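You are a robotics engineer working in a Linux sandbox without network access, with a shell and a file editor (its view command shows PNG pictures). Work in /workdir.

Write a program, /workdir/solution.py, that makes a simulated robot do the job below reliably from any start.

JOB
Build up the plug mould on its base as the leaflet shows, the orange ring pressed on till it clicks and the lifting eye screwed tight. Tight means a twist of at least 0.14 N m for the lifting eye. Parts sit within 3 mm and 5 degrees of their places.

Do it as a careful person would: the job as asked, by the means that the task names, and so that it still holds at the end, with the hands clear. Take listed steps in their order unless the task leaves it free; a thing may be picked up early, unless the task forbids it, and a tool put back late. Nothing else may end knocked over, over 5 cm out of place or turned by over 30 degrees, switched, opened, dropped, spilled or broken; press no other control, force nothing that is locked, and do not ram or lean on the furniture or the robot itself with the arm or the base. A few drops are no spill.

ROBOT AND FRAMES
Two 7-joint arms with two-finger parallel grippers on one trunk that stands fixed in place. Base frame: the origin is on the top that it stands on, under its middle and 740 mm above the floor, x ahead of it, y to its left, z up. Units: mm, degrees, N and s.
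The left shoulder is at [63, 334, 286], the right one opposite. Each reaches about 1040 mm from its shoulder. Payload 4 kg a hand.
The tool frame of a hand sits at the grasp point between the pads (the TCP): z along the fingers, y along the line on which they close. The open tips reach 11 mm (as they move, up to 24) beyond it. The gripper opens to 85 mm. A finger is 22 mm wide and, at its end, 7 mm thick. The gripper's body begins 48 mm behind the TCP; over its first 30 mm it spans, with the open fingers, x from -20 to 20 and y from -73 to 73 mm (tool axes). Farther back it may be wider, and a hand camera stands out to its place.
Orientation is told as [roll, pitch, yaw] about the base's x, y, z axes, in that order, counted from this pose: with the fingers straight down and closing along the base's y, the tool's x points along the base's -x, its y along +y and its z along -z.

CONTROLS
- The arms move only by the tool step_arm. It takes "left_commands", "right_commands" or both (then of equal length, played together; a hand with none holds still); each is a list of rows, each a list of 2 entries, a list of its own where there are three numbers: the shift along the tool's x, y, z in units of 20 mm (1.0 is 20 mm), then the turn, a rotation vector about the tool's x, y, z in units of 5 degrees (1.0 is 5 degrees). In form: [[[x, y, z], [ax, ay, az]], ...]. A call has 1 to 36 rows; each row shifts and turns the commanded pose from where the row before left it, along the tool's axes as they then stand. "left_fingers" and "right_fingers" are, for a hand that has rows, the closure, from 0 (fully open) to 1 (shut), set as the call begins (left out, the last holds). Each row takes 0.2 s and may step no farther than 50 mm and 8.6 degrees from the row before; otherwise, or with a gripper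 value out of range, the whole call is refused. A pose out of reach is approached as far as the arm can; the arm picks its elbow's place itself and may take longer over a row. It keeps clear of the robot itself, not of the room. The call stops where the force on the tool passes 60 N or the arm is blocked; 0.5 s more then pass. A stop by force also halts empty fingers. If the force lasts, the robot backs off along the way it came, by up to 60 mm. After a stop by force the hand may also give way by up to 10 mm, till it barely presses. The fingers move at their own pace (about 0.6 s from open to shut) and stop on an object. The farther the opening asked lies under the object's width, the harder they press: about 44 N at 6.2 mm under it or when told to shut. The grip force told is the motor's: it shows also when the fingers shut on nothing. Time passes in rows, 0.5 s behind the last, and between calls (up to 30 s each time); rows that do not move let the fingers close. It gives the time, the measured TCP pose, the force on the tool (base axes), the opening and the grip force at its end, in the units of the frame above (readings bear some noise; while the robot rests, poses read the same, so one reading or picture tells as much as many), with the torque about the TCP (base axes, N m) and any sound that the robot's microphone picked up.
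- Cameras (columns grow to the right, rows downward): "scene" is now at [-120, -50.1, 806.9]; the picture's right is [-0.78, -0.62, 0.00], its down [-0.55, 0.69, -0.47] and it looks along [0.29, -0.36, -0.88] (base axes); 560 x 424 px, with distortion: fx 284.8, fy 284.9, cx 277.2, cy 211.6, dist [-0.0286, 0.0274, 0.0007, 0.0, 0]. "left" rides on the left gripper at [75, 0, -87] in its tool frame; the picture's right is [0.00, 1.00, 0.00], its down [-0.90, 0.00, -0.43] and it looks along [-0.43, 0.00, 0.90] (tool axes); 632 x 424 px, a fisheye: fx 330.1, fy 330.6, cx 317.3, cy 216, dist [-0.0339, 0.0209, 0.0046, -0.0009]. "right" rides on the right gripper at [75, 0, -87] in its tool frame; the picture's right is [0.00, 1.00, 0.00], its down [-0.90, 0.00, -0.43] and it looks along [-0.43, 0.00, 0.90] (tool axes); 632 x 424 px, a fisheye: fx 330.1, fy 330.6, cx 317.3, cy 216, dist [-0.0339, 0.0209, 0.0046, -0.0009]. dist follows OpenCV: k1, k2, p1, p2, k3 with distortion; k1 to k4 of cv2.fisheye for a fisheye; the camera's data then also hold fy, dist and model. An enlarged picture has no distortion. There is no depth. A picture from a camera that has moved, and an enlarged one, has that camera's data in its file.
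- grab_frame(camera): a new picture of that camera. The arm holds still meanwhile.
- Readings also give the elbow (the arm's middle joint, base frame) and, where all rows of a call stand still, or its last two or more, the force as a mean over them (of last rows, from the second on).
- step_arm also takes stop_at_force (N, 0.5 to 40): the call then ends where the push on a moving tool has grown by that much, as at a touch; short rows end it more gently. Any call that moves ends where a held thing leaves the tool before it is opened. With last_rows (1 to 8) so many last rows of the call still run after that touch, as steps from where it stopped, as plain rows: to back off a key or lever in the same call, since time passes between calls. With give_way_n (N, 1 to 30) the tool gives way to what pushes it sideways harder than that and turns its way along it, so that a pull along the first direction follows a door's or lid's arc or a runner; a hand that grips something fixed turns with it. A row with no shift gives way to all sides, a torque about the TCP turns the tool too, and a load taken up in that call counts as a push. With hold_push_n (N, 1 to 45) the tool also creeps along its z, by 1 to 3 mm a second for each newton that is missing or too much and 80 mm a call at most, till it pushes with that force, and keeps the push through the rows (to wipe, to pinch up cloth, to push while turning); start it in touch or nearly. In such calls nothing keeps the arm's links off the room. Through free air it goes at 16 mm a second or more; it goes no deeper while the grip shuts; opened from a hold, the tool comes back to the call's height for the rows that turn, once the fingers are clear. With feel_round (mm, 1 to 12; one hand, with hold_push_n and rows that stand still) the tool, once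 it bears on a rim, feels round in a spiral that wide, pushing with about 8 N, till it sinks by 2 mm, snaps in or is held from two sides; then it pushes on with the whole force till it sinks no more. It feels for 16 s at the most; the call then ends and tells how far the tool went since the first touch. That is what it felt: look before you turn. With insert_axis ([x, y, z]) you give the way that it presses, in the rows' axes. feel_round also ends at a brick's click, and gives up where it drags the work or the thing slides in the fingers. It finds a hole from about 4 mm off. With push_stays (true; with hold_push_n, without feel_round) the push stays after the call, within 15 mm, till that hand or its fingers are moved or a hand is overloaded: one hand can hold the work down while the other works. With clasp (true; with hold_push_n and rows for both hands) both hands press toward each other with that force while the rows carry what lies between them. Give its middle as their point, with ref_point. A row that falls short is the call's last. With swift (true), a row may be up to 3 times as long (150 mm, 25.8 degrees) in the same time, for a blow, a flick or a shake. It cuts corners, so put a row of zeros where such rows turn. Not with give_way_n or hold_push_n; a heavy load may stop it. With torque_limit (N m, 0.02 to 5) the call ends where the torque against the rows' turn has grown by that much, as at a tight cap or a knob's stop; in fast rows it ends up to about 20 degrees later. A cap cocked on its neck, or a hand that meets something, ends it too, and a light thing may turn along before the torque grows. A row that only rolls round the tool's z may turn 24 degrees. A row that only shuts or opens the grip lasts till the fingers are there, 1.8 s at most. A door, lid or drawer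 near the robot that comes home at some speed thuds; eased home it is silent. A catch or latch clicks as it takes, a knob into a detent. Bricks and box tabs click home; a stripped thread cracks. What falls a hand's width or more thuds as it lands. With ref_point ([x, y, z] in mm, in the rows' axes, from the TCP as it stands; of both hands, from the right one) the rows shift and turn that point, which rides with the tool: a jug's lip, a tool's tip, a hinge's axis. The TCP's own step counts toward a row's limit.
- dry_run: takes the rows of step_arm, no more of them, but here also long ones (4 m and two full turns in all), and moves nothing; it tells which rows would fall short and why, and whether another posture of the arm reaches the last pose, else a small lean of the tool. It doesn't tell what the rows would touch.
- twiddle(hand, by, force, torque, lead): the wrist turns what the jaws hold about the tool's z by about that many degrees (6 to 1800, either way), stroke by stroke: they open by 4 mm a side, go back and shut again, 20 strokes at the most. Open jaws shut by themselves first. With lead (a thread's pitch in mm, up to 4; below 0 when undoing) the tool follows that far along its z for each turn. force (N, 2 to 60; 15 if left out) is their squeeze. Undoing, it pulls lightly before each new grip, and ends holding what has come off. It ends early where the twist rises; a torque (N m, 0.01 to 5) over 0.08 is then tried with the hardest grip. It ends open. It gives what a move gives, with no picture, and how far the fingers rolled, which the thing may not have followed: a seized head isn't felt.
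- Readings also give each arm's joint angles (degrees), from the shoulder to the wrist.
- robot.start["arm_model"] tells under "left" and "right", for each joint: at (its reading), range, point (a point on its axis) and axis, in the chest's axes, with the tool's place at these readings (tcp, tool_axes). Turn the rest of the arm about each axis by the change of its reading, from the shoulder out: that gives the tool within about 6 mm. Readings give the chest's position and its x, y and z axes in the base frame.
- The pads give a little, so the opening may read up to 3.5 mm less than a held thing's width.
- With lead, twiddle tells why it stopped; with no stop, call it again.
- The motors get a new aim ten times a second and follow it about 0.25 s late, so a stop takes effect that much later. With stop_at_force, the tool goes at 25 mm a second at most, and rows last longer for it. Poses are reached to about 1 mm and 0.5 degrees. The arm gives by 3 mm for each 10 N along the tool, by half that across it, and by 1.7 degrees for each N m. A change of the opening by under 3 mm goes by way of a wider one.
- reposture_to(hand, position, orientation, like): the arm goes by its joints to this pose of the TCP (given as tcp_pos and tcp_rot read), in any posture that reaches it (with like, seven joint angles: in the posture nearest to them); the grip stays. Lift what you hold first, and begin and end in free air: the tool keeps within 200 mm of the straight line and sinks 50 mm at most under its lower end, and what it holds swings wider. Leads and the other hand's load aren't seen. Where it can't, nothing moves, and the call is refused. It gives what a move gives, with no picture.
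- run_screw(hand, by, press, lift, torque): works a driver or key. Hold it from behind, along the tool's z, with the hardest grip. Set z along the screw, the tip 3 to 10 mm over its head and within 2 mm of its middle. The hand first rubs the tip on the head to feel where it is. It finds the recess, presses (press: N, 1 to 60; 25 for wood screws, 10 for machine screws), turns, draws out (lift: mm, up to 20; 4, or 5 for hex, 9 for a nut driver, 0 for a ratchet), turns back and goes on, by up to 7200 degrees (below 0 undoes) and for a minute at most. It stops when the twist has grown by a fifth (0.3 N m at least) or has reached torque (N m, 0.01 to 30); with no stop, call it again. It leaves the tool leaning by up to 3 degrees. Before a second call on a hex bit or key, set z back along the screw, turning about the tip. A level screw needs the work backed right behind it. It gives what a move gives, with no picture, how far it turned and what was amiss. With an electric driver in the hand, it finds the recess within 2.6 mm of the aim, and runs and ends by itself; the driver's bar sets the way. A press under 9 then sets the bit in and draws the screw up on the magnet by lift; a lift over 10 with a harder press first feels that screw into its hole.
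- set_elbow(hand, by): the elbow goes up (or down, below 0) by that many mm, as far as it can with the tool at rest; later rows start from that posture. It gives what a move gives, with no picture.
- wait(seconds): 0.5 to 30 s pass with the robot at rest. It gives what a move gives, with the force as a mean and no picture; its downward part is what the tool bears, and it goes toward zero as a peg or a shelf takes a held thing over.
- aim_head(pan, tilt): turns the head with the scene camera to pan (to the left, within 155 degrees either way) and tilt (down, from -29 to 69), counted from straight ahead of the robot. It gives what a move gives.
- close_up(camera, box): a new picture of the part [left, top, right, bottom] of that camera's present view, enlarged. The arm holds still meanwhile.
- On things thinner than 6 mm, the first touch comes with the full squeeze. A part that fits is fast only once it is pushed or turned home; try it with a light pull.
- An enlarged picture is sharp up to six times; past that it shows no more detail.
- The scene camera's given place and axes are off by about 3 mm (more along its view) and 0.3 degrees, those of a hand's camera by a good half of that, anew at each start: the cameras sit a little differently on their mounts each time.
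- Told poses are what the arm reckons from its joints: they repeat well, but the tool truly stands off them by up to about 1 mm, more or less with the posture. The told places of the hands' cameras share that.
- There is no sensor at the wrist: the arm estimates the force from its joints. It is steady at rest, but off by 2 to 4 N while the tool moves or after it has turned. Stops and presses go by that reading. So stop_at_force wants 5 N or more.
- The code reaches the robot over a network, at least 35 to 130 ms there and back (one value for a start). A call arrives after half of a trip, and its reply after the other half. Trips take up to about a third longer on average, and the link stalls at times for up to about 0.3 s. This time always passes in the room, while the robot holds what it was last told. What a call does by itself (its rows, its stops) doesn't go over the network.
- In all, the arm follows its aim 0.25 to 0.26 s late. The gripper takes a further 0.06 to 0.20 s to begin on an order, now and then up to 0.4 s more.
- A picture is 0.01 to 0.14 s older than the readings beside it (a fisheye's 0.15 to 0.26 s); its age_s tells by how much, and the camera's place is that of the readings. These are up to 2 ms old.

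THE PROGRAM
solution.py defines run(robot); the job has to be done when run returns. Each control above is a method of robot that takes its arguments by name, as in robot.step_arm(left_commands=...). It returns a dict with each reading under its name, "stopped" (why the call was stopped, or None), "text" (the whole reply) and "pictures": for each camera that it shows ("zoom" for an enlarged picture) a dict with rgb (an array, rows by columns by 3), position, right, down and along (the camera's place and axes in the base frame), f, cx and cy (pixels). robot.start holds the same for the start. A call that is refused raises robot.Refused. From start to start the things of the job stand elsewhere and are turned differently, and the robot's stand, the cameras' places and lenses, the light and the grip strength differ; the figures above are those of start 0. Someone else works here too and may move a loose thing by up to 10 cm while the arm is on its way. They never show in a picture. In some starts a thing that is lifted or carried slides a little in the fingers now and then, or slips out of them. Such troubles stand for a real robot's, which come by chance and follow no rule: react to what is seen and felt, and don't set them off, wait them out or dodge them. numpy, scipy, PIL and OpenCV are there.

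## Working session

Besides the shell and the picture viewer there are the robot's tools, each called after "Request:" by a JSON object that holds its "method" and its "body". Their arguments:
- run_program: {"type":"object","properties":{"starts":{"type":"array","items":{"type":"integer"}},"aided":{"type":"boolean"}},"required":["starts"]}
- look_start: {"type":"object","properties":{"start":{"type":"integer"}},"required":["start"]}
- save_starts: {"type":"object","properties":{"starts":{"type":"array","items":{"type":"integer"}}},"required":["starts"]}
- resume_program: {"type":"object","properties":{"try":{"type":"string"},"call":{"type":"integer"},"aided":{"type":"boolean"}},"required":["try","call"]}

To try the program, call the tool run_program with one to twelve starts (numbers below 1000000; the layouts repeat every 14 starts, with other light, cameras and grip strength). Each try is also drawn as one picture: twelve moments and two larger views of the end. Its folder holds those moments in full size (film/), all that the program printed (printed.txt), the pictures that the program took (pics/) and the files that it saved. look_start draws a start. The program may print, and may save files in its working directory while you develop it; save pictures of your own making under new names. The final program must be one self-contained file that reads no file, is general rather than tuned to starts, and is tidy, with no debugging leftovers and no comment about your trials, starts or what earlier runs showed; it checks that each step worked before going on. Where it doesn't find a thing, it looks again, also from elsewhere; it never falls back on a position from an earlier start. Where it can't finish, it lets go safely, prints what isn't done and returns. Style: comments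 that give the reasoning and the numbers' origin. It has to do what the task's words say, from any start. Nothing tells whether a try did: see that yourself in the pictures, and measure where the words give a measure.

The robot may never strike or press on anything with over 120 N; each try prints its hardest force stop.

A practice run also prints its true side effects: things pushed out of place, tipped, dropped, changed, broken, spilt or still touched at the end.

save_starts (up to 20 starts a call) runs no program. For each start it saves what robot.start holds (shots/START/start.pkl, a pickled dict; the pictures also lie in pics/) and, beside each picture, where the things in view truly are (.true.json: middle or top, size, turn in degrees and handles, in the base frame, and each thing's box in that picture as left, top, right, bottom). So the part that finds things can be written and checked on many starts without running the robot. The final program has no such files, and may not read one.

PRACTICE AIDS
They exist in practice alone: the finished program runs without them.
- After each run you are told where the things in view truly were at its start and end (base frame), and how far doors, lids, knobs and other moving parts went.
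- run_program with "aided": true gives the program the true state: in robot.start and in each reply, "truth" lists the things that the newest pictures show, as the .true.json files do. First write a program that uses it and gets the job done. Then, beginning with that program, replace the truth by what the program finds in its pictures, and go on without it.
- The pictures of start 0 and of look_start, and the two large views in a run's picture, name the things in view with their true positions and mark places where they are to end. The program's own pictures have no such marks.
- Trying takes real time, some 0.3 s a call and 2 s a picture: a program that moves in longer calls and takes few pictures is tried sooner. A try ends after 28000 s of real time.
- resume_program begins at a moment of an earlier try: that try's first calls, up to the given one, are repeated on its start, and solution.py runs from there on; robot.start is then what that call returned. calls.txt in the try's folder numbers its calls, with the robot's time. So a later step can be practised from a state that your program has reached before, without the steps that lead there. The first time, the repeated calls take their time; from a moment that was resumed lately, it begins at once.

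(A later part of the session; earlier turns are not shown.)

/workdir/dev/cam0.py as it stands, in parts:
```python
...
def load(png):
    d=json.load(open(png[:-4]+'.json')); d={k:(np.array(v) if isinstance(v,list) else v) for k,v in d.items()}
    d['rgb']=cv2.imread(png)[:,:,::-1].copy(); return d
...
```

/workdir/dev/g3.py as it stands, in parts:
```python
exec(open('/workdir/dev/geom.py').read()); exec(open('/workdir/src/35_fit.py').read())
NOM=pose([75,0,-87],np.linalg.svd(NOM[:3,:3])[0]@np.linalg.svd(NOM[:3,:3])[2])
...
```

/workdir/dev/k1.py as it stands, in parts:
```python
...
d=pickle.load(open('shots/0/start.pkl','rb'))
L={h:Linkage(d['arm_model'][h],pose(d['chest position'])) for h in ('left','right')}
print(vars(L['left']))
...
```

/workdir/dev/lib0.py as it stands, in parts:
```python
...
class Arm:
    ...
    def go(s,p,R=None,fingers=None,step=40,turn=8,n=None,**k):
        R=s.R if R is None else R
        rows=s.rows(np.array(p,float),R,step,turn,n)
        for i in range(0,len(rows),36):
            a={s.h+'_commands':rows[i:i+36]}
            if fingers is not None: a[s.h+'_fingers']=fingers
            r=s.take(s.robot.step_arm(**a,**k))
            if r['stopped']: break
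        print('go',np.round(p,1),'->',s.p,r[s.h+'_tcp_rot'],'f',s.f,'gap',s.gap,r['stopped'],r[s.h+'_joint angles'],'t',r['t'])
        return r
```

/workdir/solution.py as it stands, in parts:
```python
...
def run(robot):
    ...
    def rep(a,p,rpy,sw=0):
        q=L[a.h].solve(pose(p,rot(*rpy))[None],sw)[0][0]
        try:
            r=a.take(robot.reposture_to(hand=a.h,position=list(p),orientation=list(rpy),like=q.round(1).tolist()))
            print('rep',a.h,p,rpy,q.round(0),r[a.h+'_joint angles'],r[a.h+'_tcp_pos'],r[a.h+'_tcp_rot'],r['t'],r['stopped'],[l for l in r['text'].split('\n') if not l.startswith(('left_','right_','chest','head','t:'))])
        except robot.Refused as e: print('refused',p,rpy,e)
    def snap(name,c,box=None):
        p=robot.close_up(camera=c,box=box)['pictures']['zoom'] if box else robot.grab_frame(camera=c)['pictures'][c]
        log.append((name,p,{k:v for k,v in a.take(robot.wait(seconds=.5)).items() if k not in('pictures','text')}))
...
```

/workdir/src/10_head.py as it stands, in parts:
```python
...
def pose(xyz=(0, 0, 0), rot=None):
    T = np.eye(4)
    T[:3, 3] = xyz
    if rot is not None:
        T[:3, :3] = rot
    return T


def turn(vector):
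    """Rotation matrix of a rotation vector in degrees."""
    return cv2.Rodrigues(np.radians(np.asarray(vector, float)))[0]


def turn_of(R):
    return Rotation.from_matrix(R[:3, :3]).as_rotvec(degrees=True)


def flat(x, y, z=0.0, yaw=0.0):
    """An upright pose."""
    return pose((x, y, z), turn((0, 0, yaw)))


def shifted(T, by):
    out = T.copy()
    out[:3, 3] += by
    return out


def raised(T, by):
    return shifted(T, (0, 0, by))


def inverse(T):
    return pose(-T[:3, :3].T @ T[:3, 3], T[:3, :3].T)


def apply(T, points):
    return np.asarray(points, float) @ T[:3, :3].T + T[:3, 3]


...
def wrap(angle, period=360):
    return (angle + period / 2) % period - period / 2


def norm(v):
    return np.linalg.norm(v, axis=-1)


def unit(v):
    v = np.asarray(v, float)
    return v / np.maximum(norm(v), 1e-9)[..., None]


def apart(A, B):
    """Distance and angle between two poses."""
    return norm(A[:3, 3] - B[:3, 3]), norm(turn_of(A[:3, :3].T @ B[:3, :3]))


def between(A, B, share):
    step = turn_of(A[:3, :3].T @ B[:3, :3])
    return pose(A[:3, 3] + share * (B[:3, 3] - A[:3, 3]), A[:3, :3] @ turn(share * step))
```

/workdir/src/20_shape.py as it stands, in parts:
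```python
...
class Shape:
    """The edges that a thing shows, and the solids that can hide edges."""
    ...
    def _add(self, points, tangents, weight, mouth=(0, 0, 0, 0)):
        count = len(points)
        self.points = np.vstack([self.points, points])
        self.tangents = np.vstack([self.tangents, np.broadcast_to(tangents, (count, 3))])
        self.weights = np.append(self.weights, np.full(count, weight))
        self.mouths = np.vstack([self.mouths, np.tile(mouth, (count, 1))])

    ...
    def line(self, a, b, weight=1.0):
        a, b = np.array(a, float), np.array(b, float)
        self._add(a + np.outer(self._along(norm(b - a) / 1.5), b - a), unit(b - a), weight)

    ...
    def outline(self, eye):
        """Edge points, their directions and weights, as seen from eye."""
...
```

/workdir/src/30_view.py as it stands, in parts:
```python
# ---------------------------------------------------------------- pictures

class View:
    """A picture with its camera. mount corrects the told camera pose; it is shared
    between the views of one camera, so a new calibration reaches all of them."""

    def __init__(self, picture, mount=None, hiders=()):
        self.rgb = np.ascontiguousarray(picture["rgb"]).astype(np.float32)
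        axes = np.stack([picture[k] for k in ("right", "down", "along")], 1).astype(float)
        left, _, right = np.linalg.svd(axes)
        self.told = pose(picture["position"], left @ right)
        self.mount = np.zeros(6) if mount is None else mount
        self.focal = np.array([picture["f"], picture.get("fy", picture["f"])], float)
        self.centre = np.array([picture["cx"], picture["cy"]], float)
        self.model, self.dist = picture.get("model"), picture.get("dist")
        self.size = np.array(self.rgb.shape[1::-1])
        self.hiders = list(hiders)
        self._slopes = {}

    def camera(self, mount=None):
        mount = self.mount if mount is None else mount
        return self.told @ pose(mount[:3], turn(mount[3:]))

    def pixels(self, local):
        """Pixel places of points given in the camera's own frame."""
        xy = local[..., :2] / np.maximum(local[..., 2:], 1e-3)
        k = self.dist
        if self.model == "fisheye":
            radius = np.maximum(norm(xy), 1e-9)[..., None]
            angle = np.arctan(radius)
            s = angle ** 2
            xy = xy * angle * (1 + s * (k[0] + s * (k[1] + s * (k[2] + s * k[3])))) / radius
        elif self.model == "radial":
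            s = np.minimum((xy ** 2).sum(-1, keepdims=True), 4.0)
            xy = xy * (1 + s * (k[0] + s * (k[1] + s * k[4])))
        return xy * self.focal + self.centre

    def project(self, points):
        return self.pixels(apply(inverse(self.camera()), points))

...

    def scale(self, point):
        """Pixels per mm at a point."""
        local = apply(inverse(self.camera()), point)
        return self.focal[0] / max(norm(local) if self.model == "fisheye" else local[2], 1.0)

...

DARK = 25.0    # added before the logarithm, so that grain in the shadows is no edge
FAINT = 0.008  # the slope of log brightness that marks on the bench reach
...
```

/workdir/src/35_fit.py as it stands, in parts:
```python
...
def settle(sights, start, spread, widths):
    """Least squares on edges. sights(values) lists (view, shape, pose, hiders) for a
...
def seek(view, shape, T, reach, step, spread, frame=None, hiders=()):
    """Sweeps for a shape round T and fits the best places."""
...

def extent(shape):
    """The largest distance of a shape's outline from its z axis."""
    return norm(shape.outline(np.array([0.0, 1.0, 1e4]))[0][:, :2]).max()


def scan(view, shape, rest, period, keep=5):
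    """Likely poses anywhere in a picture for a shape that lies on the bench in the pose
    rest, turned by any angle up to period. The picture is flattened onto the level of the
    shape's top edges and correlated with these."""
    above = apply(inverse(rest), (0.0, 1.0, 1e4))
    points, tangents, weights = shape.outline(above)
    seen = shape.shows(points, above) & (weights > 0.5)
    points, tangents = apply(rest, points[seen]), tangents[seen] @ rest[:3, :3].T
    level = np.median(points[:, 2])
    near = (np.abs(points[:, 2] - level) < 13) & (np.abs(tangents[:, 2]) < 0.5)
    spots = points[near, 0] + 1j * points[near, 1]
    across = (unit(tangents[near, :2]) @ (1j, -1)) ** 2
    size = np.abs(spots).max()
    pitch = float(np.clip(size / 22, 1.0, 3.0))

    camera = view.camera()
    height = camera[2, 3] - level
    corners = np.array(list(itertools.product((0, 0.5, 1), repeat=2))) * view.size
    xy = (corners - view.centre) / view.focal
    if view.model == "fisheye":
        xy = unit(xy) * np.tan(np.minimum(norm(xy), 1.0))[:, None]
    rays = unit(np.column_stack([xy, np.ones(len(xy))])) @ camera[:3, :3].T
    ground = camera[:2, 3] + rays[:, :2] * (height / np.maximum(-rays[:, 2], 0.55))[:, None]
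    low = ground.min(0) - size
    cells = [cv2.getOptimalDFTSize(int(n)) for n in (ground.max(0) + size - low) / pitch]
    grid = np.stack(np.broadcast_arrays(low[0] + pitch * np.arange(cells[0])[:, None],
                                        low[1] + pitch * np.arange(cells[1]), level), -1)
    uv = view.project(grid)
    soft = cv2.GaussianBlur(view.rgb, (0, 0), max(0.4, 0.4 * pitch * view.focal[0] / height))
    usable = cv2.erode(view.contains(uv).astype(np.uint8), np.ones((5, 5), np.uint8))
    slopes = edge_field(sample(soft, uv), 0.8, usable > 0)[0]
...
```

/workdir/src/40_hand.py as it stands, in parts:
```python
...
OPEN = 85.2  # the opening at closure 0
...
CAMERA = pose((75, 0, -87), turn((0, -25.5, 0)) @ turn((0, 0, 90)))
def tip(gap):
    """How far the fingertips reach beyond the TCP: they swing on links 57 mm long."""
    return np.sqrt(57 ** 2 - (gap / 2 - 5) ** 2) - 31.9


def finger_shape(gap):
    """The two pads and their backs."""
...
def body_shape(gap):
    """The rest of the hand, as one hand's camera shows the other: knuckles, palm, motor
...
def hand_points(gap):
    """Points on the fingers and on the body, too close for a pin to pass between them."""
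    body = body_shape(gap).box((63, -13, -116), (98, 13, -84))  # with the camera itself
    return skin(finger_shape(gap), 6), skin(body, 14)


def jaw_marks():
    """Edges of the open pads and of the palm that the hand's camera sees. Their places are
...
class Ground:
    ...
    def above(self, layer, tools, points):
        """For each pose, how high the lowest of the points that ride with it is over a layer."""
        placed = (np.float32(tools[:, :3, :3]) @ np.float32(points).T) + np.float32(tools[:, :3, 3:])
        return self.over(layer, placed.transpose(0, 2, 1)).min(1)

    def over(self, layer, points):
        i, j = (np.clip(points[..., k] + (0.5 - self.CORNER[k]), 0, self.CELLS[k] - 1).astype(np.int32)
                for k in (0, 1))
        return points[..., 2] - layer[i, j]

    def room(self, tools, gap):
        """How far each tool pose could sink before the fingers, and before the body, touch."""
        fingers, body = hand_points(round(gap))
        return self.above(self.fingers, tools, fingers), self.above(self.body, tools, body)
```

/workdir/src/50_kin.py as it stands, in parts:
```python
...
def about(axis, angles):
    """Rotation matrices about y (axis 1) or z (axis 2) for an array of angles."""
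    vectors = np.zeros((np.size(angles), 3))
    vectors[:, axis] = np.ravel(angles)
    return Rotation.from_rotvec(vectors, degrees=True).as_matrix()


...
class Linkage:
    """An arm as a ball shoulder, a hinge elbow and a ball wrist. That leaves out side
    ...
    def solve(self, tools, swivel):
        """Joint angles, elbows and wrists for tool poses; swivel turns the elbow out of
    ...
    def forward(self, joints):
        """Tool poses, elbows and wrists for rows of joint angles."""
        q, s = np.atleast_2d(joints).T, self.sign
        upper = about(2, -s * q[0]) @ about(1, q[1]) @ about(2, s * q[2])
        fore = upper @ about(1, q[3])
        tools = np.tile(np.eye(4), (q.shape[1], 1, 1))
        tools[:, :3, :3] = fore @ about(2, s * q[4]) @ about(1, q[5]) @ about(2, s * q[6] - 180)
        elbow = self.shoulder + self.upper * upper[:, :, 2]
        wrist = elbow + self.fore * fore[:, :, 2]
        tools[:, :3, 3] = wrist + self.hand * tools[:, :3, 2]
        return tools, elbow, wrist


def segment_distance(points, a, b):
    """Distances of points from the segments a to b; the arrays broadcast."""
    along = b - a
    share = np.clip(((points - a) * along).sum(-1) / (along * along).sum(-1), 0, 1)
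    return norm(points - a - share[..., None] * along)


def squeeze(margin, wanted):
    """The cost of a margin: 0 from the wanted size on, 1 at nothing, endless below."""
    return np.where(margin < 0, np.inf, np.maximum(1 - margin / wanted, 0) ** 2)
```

```bash
cd /workdir; cat > /tmp/a.py <<'E'
import pickle,glob
for f in sorted(glob.glob('/workdir/src/[1-5]*.py')): exec(open(f).read())
log=pickle.load(open('runs/009_start1/log.pkl','rb'))
v=View(log[4][1]); v.told=CAMERA
T,sc=seek(v,jaw_marks(),np.eye(4),(3,3,5,0,0,0),(1,)*6,(1,1,2,.2,.2,.2)); print(T.round(3),sc)
m=inverse(CAMERA)@inverse(T)@CAMERA; mount=np.append(m[:3,3],turn_of(m)); print(mount)
full=jaw_marks(); keep=full.points[:,2]>-40
for i in (4,5,6,7):
    v=View(log[i][1],mount); v.told=CAMERA; gap=log[i][2]['right_finger_gap']
    for s in (-1,1):
        sh=Shape(); k=keep&(full.points[:,1]*s>0); sh._add(full.points[k],full.tangents[k],1.)
        T,sc=seek(v,sh,pose((0,s*(gap-85.2)/2,tip(gap)-tip(85.2))),(0,2,3,0,0,0),(.7,)*6,(.01,2,2,.5,.01,.01),frame=pose((0,s*gap/2,0)))
        P=apply(T,[0,s*42.6,10.83]); print(gap,s,P.round(2),round(tip(gap),2),round(sc,2),turn_of(T).round(2))
E
python3 /tmp/a.py
```

```text
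[[ 1.000e+00  1.000e-03 -1.000e-03 -1.403e+00]
 [-1.000e-03  1.000e+00 -1.000e-03 -1.180e-01]
 [ 1.000e-03  1.000e-03  1.000e+00  2.539e+00]
 [ 0.000e+00  0.000e+00  0.000e+00  1.000e+00]] 0.9520954448306764
[ 0.06672296 -0.07713394 -2.92156417  0.04828073  0.0411645   0.05682146]
85.2 -1 [  0.   -42.59  10.85] 10.94 0.99 [-0.03 -0.   -0.  ]
85.2 1 [ 0.   42.59 10.91] 10.94 0.97 [ 0.06 -0.    0.  ]
58.0 -1 [  0.   -29.13  19.31] 19.8 0.99 [ 0.03 -0.   -0.  ]
58.0 1 [ 0.   29.08 19.37] 19.8 0.97 [0. 0. 0.]
34.0 -1 [  0.   -17.14  23.16] 23.82 0.98 [ 0.07 -0.   -0.  ]
34.0 1 [ 0.   17.09 23.22] 23.82 0.96 [-0.06 -0.    0.  ]
12.0 -1 [ 0.   -6.15 24.31] 25.09 0.97 [ 0.17  0.   -0.  ]
12.0 1 [ 0.    6.08 24.32] 25.09 0.94 [-0.16  0.    0.  ]
```

```bash
cd /workdir; sed -i 's/(gap \/ 2 - 5) \*\* 2) - 31.9/(gap \/ 2 - 6) ** 2) - 32.8/' src/40_hand.py
cat > src/55_arm.py <<'E'
# ---------------------------------------------------------------- moving an arm

DOWN = np.diag([-1.0, 1.0, -1.0])  # the tool's axes at roll, pitch and yaw 0
STILL = [[0, 0, 0], [0, 0, 0]]
ALOFT = 215  # moves by the joints may sink 50 mm, and nothing on the bench is over 140 high

# Balls that cover the hand and the wrist, in the tool frame: centre and radius.
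HAND_BALLS = np.array([(0, -30, -10, 25), (0, 30, -10, 25), (0, -45, -65, 35), (0, 45, -65, 35),
                       (0, 0, -125, 50), (80, 0, -100, 25), (56, -25, -153, 30), (56, 25, -153, 30),
                       (0, 0, -185, 45), (0, 0, -245, 45)], float)


class Trouble(Exception):
    """A step did not work out."""


class Arm:
    """One arm with its camera. Both arms share one dict of the newest readings."""

    def __init__(self, robot, hand, readings):
        self.robot, self.hand, self.readings = robot, hand, readings
        chest = pose(readings["chest position"], np.transpose(readings["chest axes"]))
        self.linkage = Linkage(readings["arm_model"][hand], chest)
        self.ranges = np.array(readings["arm_model"][hand]["range"], float)
        self.lens = readings["pictures"][hand]
        self.mount = np.zeros(6)
        self.other = None
        self.rest = self.joints  # where it waits while the other arm works

    def read(self, name):
        return np.array(self.readings[f"{self.hand}_{name}"], float)

    @property
    def tool(self):
        axes = Rotation.from_euler("xyz", self.read("tcp_rot"), degrees=True).as_matrix()
        return pose(self.read("tcp_pos"), axes @ DOWN)

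    @property
    def joints(self):
        return self.read("joint angles")

    @property
    def gap(self):
        return float(self.read("finger_gap"))

    def call(self, control, **arguments):
        try:
            reply = getattr(self.robot, control)(**arguments)
        except self.robot.Refused as refusal:
            raise Trouble(f"{control} was refused: {refusal}") from None
        if "t" in reply:
            self.readings.update(reply)
        log_call(self, control, arguments, reply)  # DEBUG
        return reply

    # ---- what it can reach

    def posture_cost(self, tools, joints, elbow, wrist, ground, load=()):
        """How tight postures are; endless where they are out of reach or would touch."""
        shoulder, far = self.linkage.shoulder, self.other.linkage.shoulder
        # The elbow's two stops leave 235 to 735 mm between shoulder and wrist.
        span = norm(wrist - shoulder)
        cost = squeeze(span - 246, 50) + squeeze(729 - span, 25)
        slack = np.minimum(joints - self.ranges[:, 0], self.ranges[:, 1] - joints)
        cost += squeeze(slack[:, [0, 1, 2, 4, 6]] - 12, 25).sum(1) + squeeze(slack[:, 5] - 4, 12)
        cost += squeeze(np.abs(joints[:, 5]) - 12, 20)  # a straight wrist would have to spin

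        held = np.vstack([HAND_BALLS, *load])
        hand = (tools[:, :3, :3] @ held[:, :3].T + tools[:, :3, 3:]).transpose(0, 2, 1)
        limb = np.stack([wrist + share * (elbow - wrist) for share in (0, 0.33, 0.67, 1)], 1)
        balls, radii = np.hstack([hand, limb]), np.append(held[:, 3], [48] * 4)
        tool, (its_elbow,), (its_wrist,) = self.other.linkage.forward(self.other.rest)
        trunk = [(np.array([0.0, 0, 0]), np.array([0.0, 0, 70]), 52),
                 (np.array([-55.0, 0, 100]), np.array([-55.0, 0, 900]), 25)]
        posts = [(top - (0, 0, 95), top, 55) for top in (shoulder, far)]
        limbs = [(far, its_elbow, 52), (its_elbow, its_wrist, 48), (its_wrist, tool[0, :3, 3], 80)]
        gaps = [(segment_distance(balls, a, b) - radii - r).min(1) for a, b, r in trunk + posts + limbs]
        gaps.append((segment_distance(hand, shoulder, elbow[:, None]) - held[:, 3] - 50).min(1))
        cost += squeeze(np.min(gaps, 0) - 18, 35)
        clear = ground.over(ground.limbs, np.hstack([hand[:, 8:10], limb])).min(1)
        return cost + squeeze(clear - 55, 30)

    def strain(self, tools, ground, load=()):
        """Cost and joint angles of tool poses, for each of some places of the elbow."""
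        swivels = np.repeat((0, -15, 15, -30, 30), len(tools))
        tools = np.tile(tools, (5, 1, 1))
        joints, elbow, wrist, _ = self.linkage.solve(tools, swivels)
        cost = self.posture_cost(tools, joints, elbow, wrist, ground, load) + np.abs(swivels) / 40
        return cost.reshape(5, -1), joints.reshape(5, -1, 7)

    def aloft(self, tool):
        """A pose high over this one; nearer to the shoulder, if the arm is stretched."""
        tool = raised(tool, max(0, ALOFT - tool[2, 3]))
        out = apply(tool, (0, 0, -self.linkage.hand)) - self.linkage.shoulder
        spare = np.sqrt(max(715 ** 2 - out[2] ** 2, 1)) - norm(out[:2])
        return shifted(tool, min(spare, 0) * unit(out * (1, 1, 0)))

    # ---- moving

    def rows(self, poses, stride, turning):
        """Rows of step_arm from where the tool is through the poses."""
        rows, last = [], self.tool
        for goal in poses:
            distance, angle = apart(last, goal)
            count, start = int(max(distance / stride, angle / turning)) + 1, last
            for share in np.arange(1, count + 1) / count:
                step = inverse(last) @ between(start, goal, share)
                rows.append([(step[:3, 3] / 20).tolist(), (turn_of(step) / 5).tolist()])
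                last = last @ step
        return rows

    def play(self, rows, gap=None, **options):
        """Plays rows; tells why they were stopped, if they were."""
        if gap is not None:
            options[f"{self.hand}_fingers"] = float(np.clip(1 - gap / OPEN, 0, 1))
        for first in range(0, len(rows), 36):
            reply = self.call("step_arm", **{f"{self.hand}_commands": rows[first:first + 36]}, **options)
            if reply["stopped"]:
                return reply["stopped"]
        return None

    def move(self, *poses, stride=30, turning=7, gap=None):
        """Through free air. A last still row lets the arm settle."""
        stopped = self.play(self.rows(poses, stride, turning) + [STILL], gap)
        distance, angle = apart(self.tool, poses[-1])
        if stopped or distance > 5 or angle > 3:
            raise Trouble(f"the {self.hand} arm did not get there: {stopped or 'out of reach'}")

    def feel(self, *poses, force, stride=4):
        """Slowly, till a touch; tells whether there was one."""
        return self.play(self.rows(poses, stride, 3), stop_at_force=force)

    def grip(self, gap):
        self.play([STILL] * 2, gap)

    def reaches(self, *poses):
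        """Whether the robot itself finds this way within reach."""
        rows = self.rows(poses, 1e4, 60)
        return "short" not in self.call("dry_run", **{f"{self.hand}_commands": rows})["text"]

    def swing(self, tool, joints):
        """By the joints, high over the bench, into the posture that was planned."""
        angles = Rotation.from_matrix(tool[:3, :3] @ DOWN).as_euler("xyz", degrees=True)
        stopped = self.call("reposture_to", hand=self.hand, position=tool[:3, 3].tolist(),
                            orientation=angles.tolist(), like=np.asarray(joints).tolist())["stopped"]
        if stopped:
            raise Trouble(f"the {self.hand} arm was stopped: {stopped}")

    def rise(self):
        if self.tool[2, 3] < ALOFT - 5:
            top = self.aloft(self.tool)
            straight = raised(self.tool, min(40, top[2, 3] - self.tool[2, 3]))
            self.move(straight, top, stride=40)

    # ---- looking

    def view(self, picture, tool=None, load=()):
        """The place of the camera comes from the readings: that told with a picture is less exact."""
        tool = self.tool if tool is None else tool
        view = View(picture, tool @ CAMERA, self.mount)
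        view.hiders = [(finger_shape(self.gap), tool), (body_shape(self.gap), tool),
                       *((shape, tool @ hold) for shape, hold in load)]
        return view

    def look(self, points=None):
        """A picture, enlarged round the points if there are any."""
        if points is None:
            return self.view(self.call("grab_frame", camera=self.hand)["pictures"][self.hand])
        whole = self.view(self.lens)
        uv = np.clip(whole.project(points), 0, whole.size)
        # Past six times, an enlarged picture shows no more.
        half = np.clip(np.ptp(uv, axis=0).max() / 2, whole.size[0] / 11, whole.size / 2)
        middle = np.clip((uv.min(0) + uv.max(0)) / 2, half, whole.size - half)
        box = [int(v) for v in (*(middle - half), *(middle + half))]
        return self.view(self.call("close_up", camera=self.hand, box=box)["pictures"]["zoom"])

    def calibrate(self):
        """Finds how the camera sits on its mount, from how it shows the open fingers."""
        marks = jaw_marks()
        picture = self.call("close_up", camera=self.hand, box=[
            int(v) for v in np.tile(self.lens["rgb"].shape[1::-1], 2) * (0.24, 0.45, 0.76, 1)])
        view = View(picture["pictures"]["zoom"], CAMERA)
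        # The spreads are those of the same 29 cameras.
        T, score = seek(view, marks, np.eye(4), (3, 3, 6, 0, 0, 0), (1,) * 6,
                        (1, 1, 2.2, 0.2, 0.2, 0.2), CAMERA)
        if score > 0.6:
            error = inverse(T @ CAMERA) @ CAMERA
            self.mount[:] = *error[:3, 3], *turn_of(error)
        note("calibrate", self.hand, self.mount, score)  # DEBUG
        return score > 0.6

E
python3 - <<'E'
p='/workdir/src/30_view.py'; s=open(p).read()
a=s.index('class View'); b=s.index('    def pixels')
s=s[:a]+'''class View:
    """A picture with its camera. told is where the camera should be, and mount the shift
    and the turn by which it truly stands off that."""

    def __init__(self, picture, told, mount=(0,) * 6):
        self.rgb = np.ascontiguousarray(picture["rgb"]).astype(np.float32)
        self.camera = told @ pose(mount[:3], turn(mount[3:]))
        self.focal = np.array([picture["f"], picture.get("fy", picture["f"])], float)
        self.centre = np.array([picture["cx"], picture["cy"]], float)
        self.fisheye = picture["dist"] if picture.get("model") == "fisheye" else None
        self.size = np.array(self.rgb.shape[1::-1])
        self.hiders = []
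        self._slopes = {}

'''+s[b:]
s=s.replace('''        k = self.dist
        if self.model == "fisheye":
''','''        if self.fisheye is not None:
            k = self.fisheye
''').replace('''        elif self.model == "radial":
            s = np.minimum((xy ** 2).sum(-1, keepdims=True), 4.0)
            xy = xy * (1 + s * (k[0] + s * (k[1] + s * k[4])))
''','').replace('norm(local) if self.model == "fisheye" else local[2]','local[2] if self.fisheye is None else norm(local)').replace('self.camera()','self.camera')
s=s.replace('''    def scale(self, point):''','''    def rays(self, uv):
        """The directions in which pixels look; a fisheye's only roughly."""
        xy = (np.asarray(uv, float) - self.centre) / self.focal
        if self.fisheye is not None:
            xy = unit(xy) * np.tan(np.minimum(norm(xy) * (1 + 0.02 * norm(xy) ** 2), 1.0))[:, None]
        return unit(np.column_stack([xy, np.ones(len(xy))])) @ self.camera[:3, :3].T

    def scale(self, point):''')
s=s.replace('''DARK = 25.0 ''','''    def hued(self, hue):
        """Which pixels are of a hue, by the logarithms of red and of blue over green."""
        image = np.log(cv2.GaussianBlur(self.rgb, (0, 0), 0.8) + DARK)
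        tint = image[..., 0] - image[..., 1] + 1j * (image[..., 2] - image[..., 1])
        return (np.abs(tint) > 0.42) & (np.abs(wrap(np.angle(tint, deg=True) - HUES[hue])) < 33)

    def hue_share(self, shape, T, hue):
        """The share of this hue within a thing's outline."""
        inside = np.zeros(self.rgb.shape[:2], np.uint8)
        uv = np.clip(self.project(shape.corners(T)), -1e4, 1e4)
        cv2.fillConvexPoly(inside, cv2.convexHull(np.round(uv).astype(np.int32)), 1)
        return (self.hued(hue) & (inside > 0)).sum() / max(inside.sum(), 1)


HUES = {"red": 0, "yellow": -68, "green": -152, "blue": 140}  # directions of their tints
DARK = 25.0 ''').replace("\n\n\n    def hued","\n\n    def hued")
open(p,'w').write(s)
p='/workdir/src/35_fit.py'; s=open(p).read()
s=s.replace('view.camera()','view.camera')
a=s.index('    corners = np.array(list(itertools.product((0, 0.5, 1)'); b=s.index('    ground = camera[:2')
s=s[:a]+'    rays = view.rays(np.array(list(itertools.product((0, 0.5, 1), repeat=2))) * view.size)\n'+s[b:]
a=s.index('def extent'); b=s.index('def scan')
s=s[:a]+s[b:]
open(p,'w').write(s)
E
cat > src/60_plan.py <<'E'
# ---------------------------------------------------------------- planning

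TILTS = (0, 8, 16, 23, 30, 37, 44)  # leans of the gripper about its closing line
APPROACH, RELEASE = 12, 8           # how much wider than the part the fingers open


def grasps(kind):
    """Tool poses in a part's frame, with the width there and a cost. The pads stay flat on
    the part's sides, so the gripper can lean only about its closing line. With a lean
    above 0 the camera is on the upper side, where it is out of the way and sees more."""
    for (yaw, width, feet), sense in itertools.product(kind.grips, (0, 180)[:1 + (kind.period == 360)]):
        for tilt, (rank, foot) in itertools.product(
                sorted({s * t for t in TILTS for s in BOTH}), enumerate(feet)):
            side, axes = (1 if tilt >= 0 else -1), turn((0, tilt, 0)) @ DOWN
            # The pad's lowest corner is set so that the middle of the contact is on the axis.
            corner = np.array([side * 11 * (1 - abs(tilt) / 55), 0, foot])
            grasp = flat(0, 0, 0, yaw + sense) @ pose(corner - axes @ (-11 * side, 0, tip(width)), axes)
            yield grasp, width, (tilt / 35) ** 2 * (1 if tilt >= 0 else 2.5) + 0.35 * rank


def spins(period):
    """The turns about a part's axis that leave it as it is."""
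    return np.array([flat(0, 0, 0, a) for a in range(0, 360, period or 15)])


def hand_cost(ground, tools, width, gap):
    """How tight it is for the hand with the fingers anywhere between width and gap."""
    fingers, body = ground.room(tools, gap)
    return squeeze(fingers - (tip(width) - tip(gap)) - 0.7, 1) + squeeze(body - 4, 12)


def column_cost(arm, ground, tools, load=()):
    """Cost of going straight down to tool poses, with the best place of the elbow."""
    costs = [arm.strain(tools + pose((0, 0, height)) - np.eye(4), ground, load)[0] for height in (0, 60)]
    return np.maximum(*costs).min(0)


Plan = collections.namedtuple("Plan", "cost arm width grasp take_spin put_spin")


def plans(arms, kind, source, before, goal, goal_period, after, wanted=grasps):
    """Ways to bring a part from source to goal with one grasp, best first. before and after
    are the ground with the part where it lies, and without it."""
    options = list(wanted(kind))
    ends = []
    for place, period, ground, extra in ((source, kind.period, before, APPROACH),
                                         (goal, goal_period, after, RELEASE)):
        tools = np.array([place @ spins(period) @ grasp for grasp, _, _ in options])
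        cost = np.array([hand_cost(ground, row, width, width + extra)
                         for row, (_, width, _) in zip(tools, options)])
        ends.append((tools, cost, spins(period)))
    found = []
    for arm in arms:
        costs = []
        for tools, cost, _ in ends:
            cost, free = cost.copy(), np.isfinite(cost)
            if free.any():
                cost[free] += column_cost(arm, after, tools[free])
            costs.append(cost)
        for n, (grasp, width, cost) in enumerate(options):
            take, put = costs[0][n].argmin(), costs[1][n].argmin()
            cost += costs[0][n, take] + costs[1][n, put]
            if np.isfinite(cost):
                found.append(Plan(cost, arm, width, grasp, ends[0][2][take], ends[1][2][put]))
    return sorted(found, key=lambda plan: plan.cost)


def load_balls(shape, hold):
    """Balls over a held part, in the tool frame: the robot does not know of it."""
    corners = shape.corners(np.eye(4))
    low, high = corners.min(0), corners.max(0)
    radius = norm(high[1:] - low[1:]) / 2
    ends = [(x, 0, (low[2] + high[2]) / 2) for x in (0.7 * low[0], 0.7 * high[0])]
    return [np.append(centre, radius) for centre in apply(hold, ends)]


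def carry_path(arm, start, end, shape, hold, ground):
    """Tool poses that carry a part 25 mm over all else, turning it only about the upright
    where it can. It tries both ways round and some bows away from the shoulder."""
    change = end[:3, :3] @ start[:3, :3].T
    swing = np.degrees(np.arctan2(change[1, 0] - change[0, 1], change[0, 0] + change[1, 1]))
    outward = unit(((start[:3, 3] + end[:3, 3]) / 2 - arm.linkage.shoulder) * (1, 1, 0))
    points = np.vstack([shape.corners(hold), *(p[::3] for p in hand_points(round(arm.gap)))])
    shares, best = np.linspace(0, 1, 25), (np.inf, None)
    for angle, bow in itertools.product((swing, swing - 360 * np.sign(swing)), (0, 50, 100, 160, -50)):
        unturned = pose(end[:3, 3], turn((0, 0, -angle)) @ end[:3, :3])
        path = np.array([between(start, unturned, share) for share in shares])
        path[:, :3, :3] = about(2, angle * shares) @ path[:, :3, :3]
        path[:, :3, 3] += np.outer(bow * np.sin(np.pi * shares), outward)
        lift = np.maximum(25 - ground.above(ground.limbs, path, points), 0)
        path[:, 2, 3] += [lift[max(i - 2, 0):i + 3].max() for i in range(len(path))]
        cost, joints = arm.strain(path, ground, load_balls(shape, hold))
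        cost[np.abs(np.diff(joints, axis=1)).max((1, 2)) > 50] = np.inf  # a joint would flip
        cost = cost.max(1).min() + abs(bow) / 200 + abs(angle) / 360
        if cost < best[0]:
            best = cost, path
    return best[1]


def vantages(arms, ground, spot, distance):
    """Poses high over the bench from which a hand's camera looks at spot, best first."""
    cameras, costs = [], []
    for slant, bearing, roll in itertools.product((0, 10, 20, 30, 40), range(0, 360, 30), range(0, 360, 30)):
        if slant or not bearing:
            axes = turn((0, 0, bearing)) @ turn((0, slant, 0)) @ turn((0, 0, roll)) @ DOWN
            # The fingers fill the picture's lower part, so the spot goes above its middle.
            cameras.append(pose(spot - distance * axes[:, 2], axes @ turn((-8, 0, 0))))
            costs.append((slant / 25) ** 2)
    cameras = np.array(cameras)
    tools = cameras @ inverse(CAMERA)
    costs += squeeze(tools[:, 2, 3] - ALOFT, 1) + squeeze(ground.room(tools, OPEN)[1] - 40, 30)
    for arm in arms:  # the shoulders hang over the bench and must not hide the spot
        post = arm.linkage.shoulder - np.array([(0, 0, drop) for drop in (0, 60, 120)])
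        costs += squeeze(segment_distance(post[:, None], cameras[:, :3, 3], spot).min(0) - 60, 70)
    found = []
    for arm in arms:
        cost, joints = arm.strain(tools, ground)
        cost = cost + costs + np.abs(joints - arm.joints).max(2) / 300
        for elbow, n in zip(*np.unravel_index(np.argsort(cost, axis=None)[:4], cost.shape)):
            if np.isfinite(cost[elbow, n]):
                found.append((cost[elbow, n], arm, tools[n], joints[elbow, n]))
    return [entry[1:] for entry in sorted(found, key=lambda entry: entry[0])]

E
```

```text
(no output)
```

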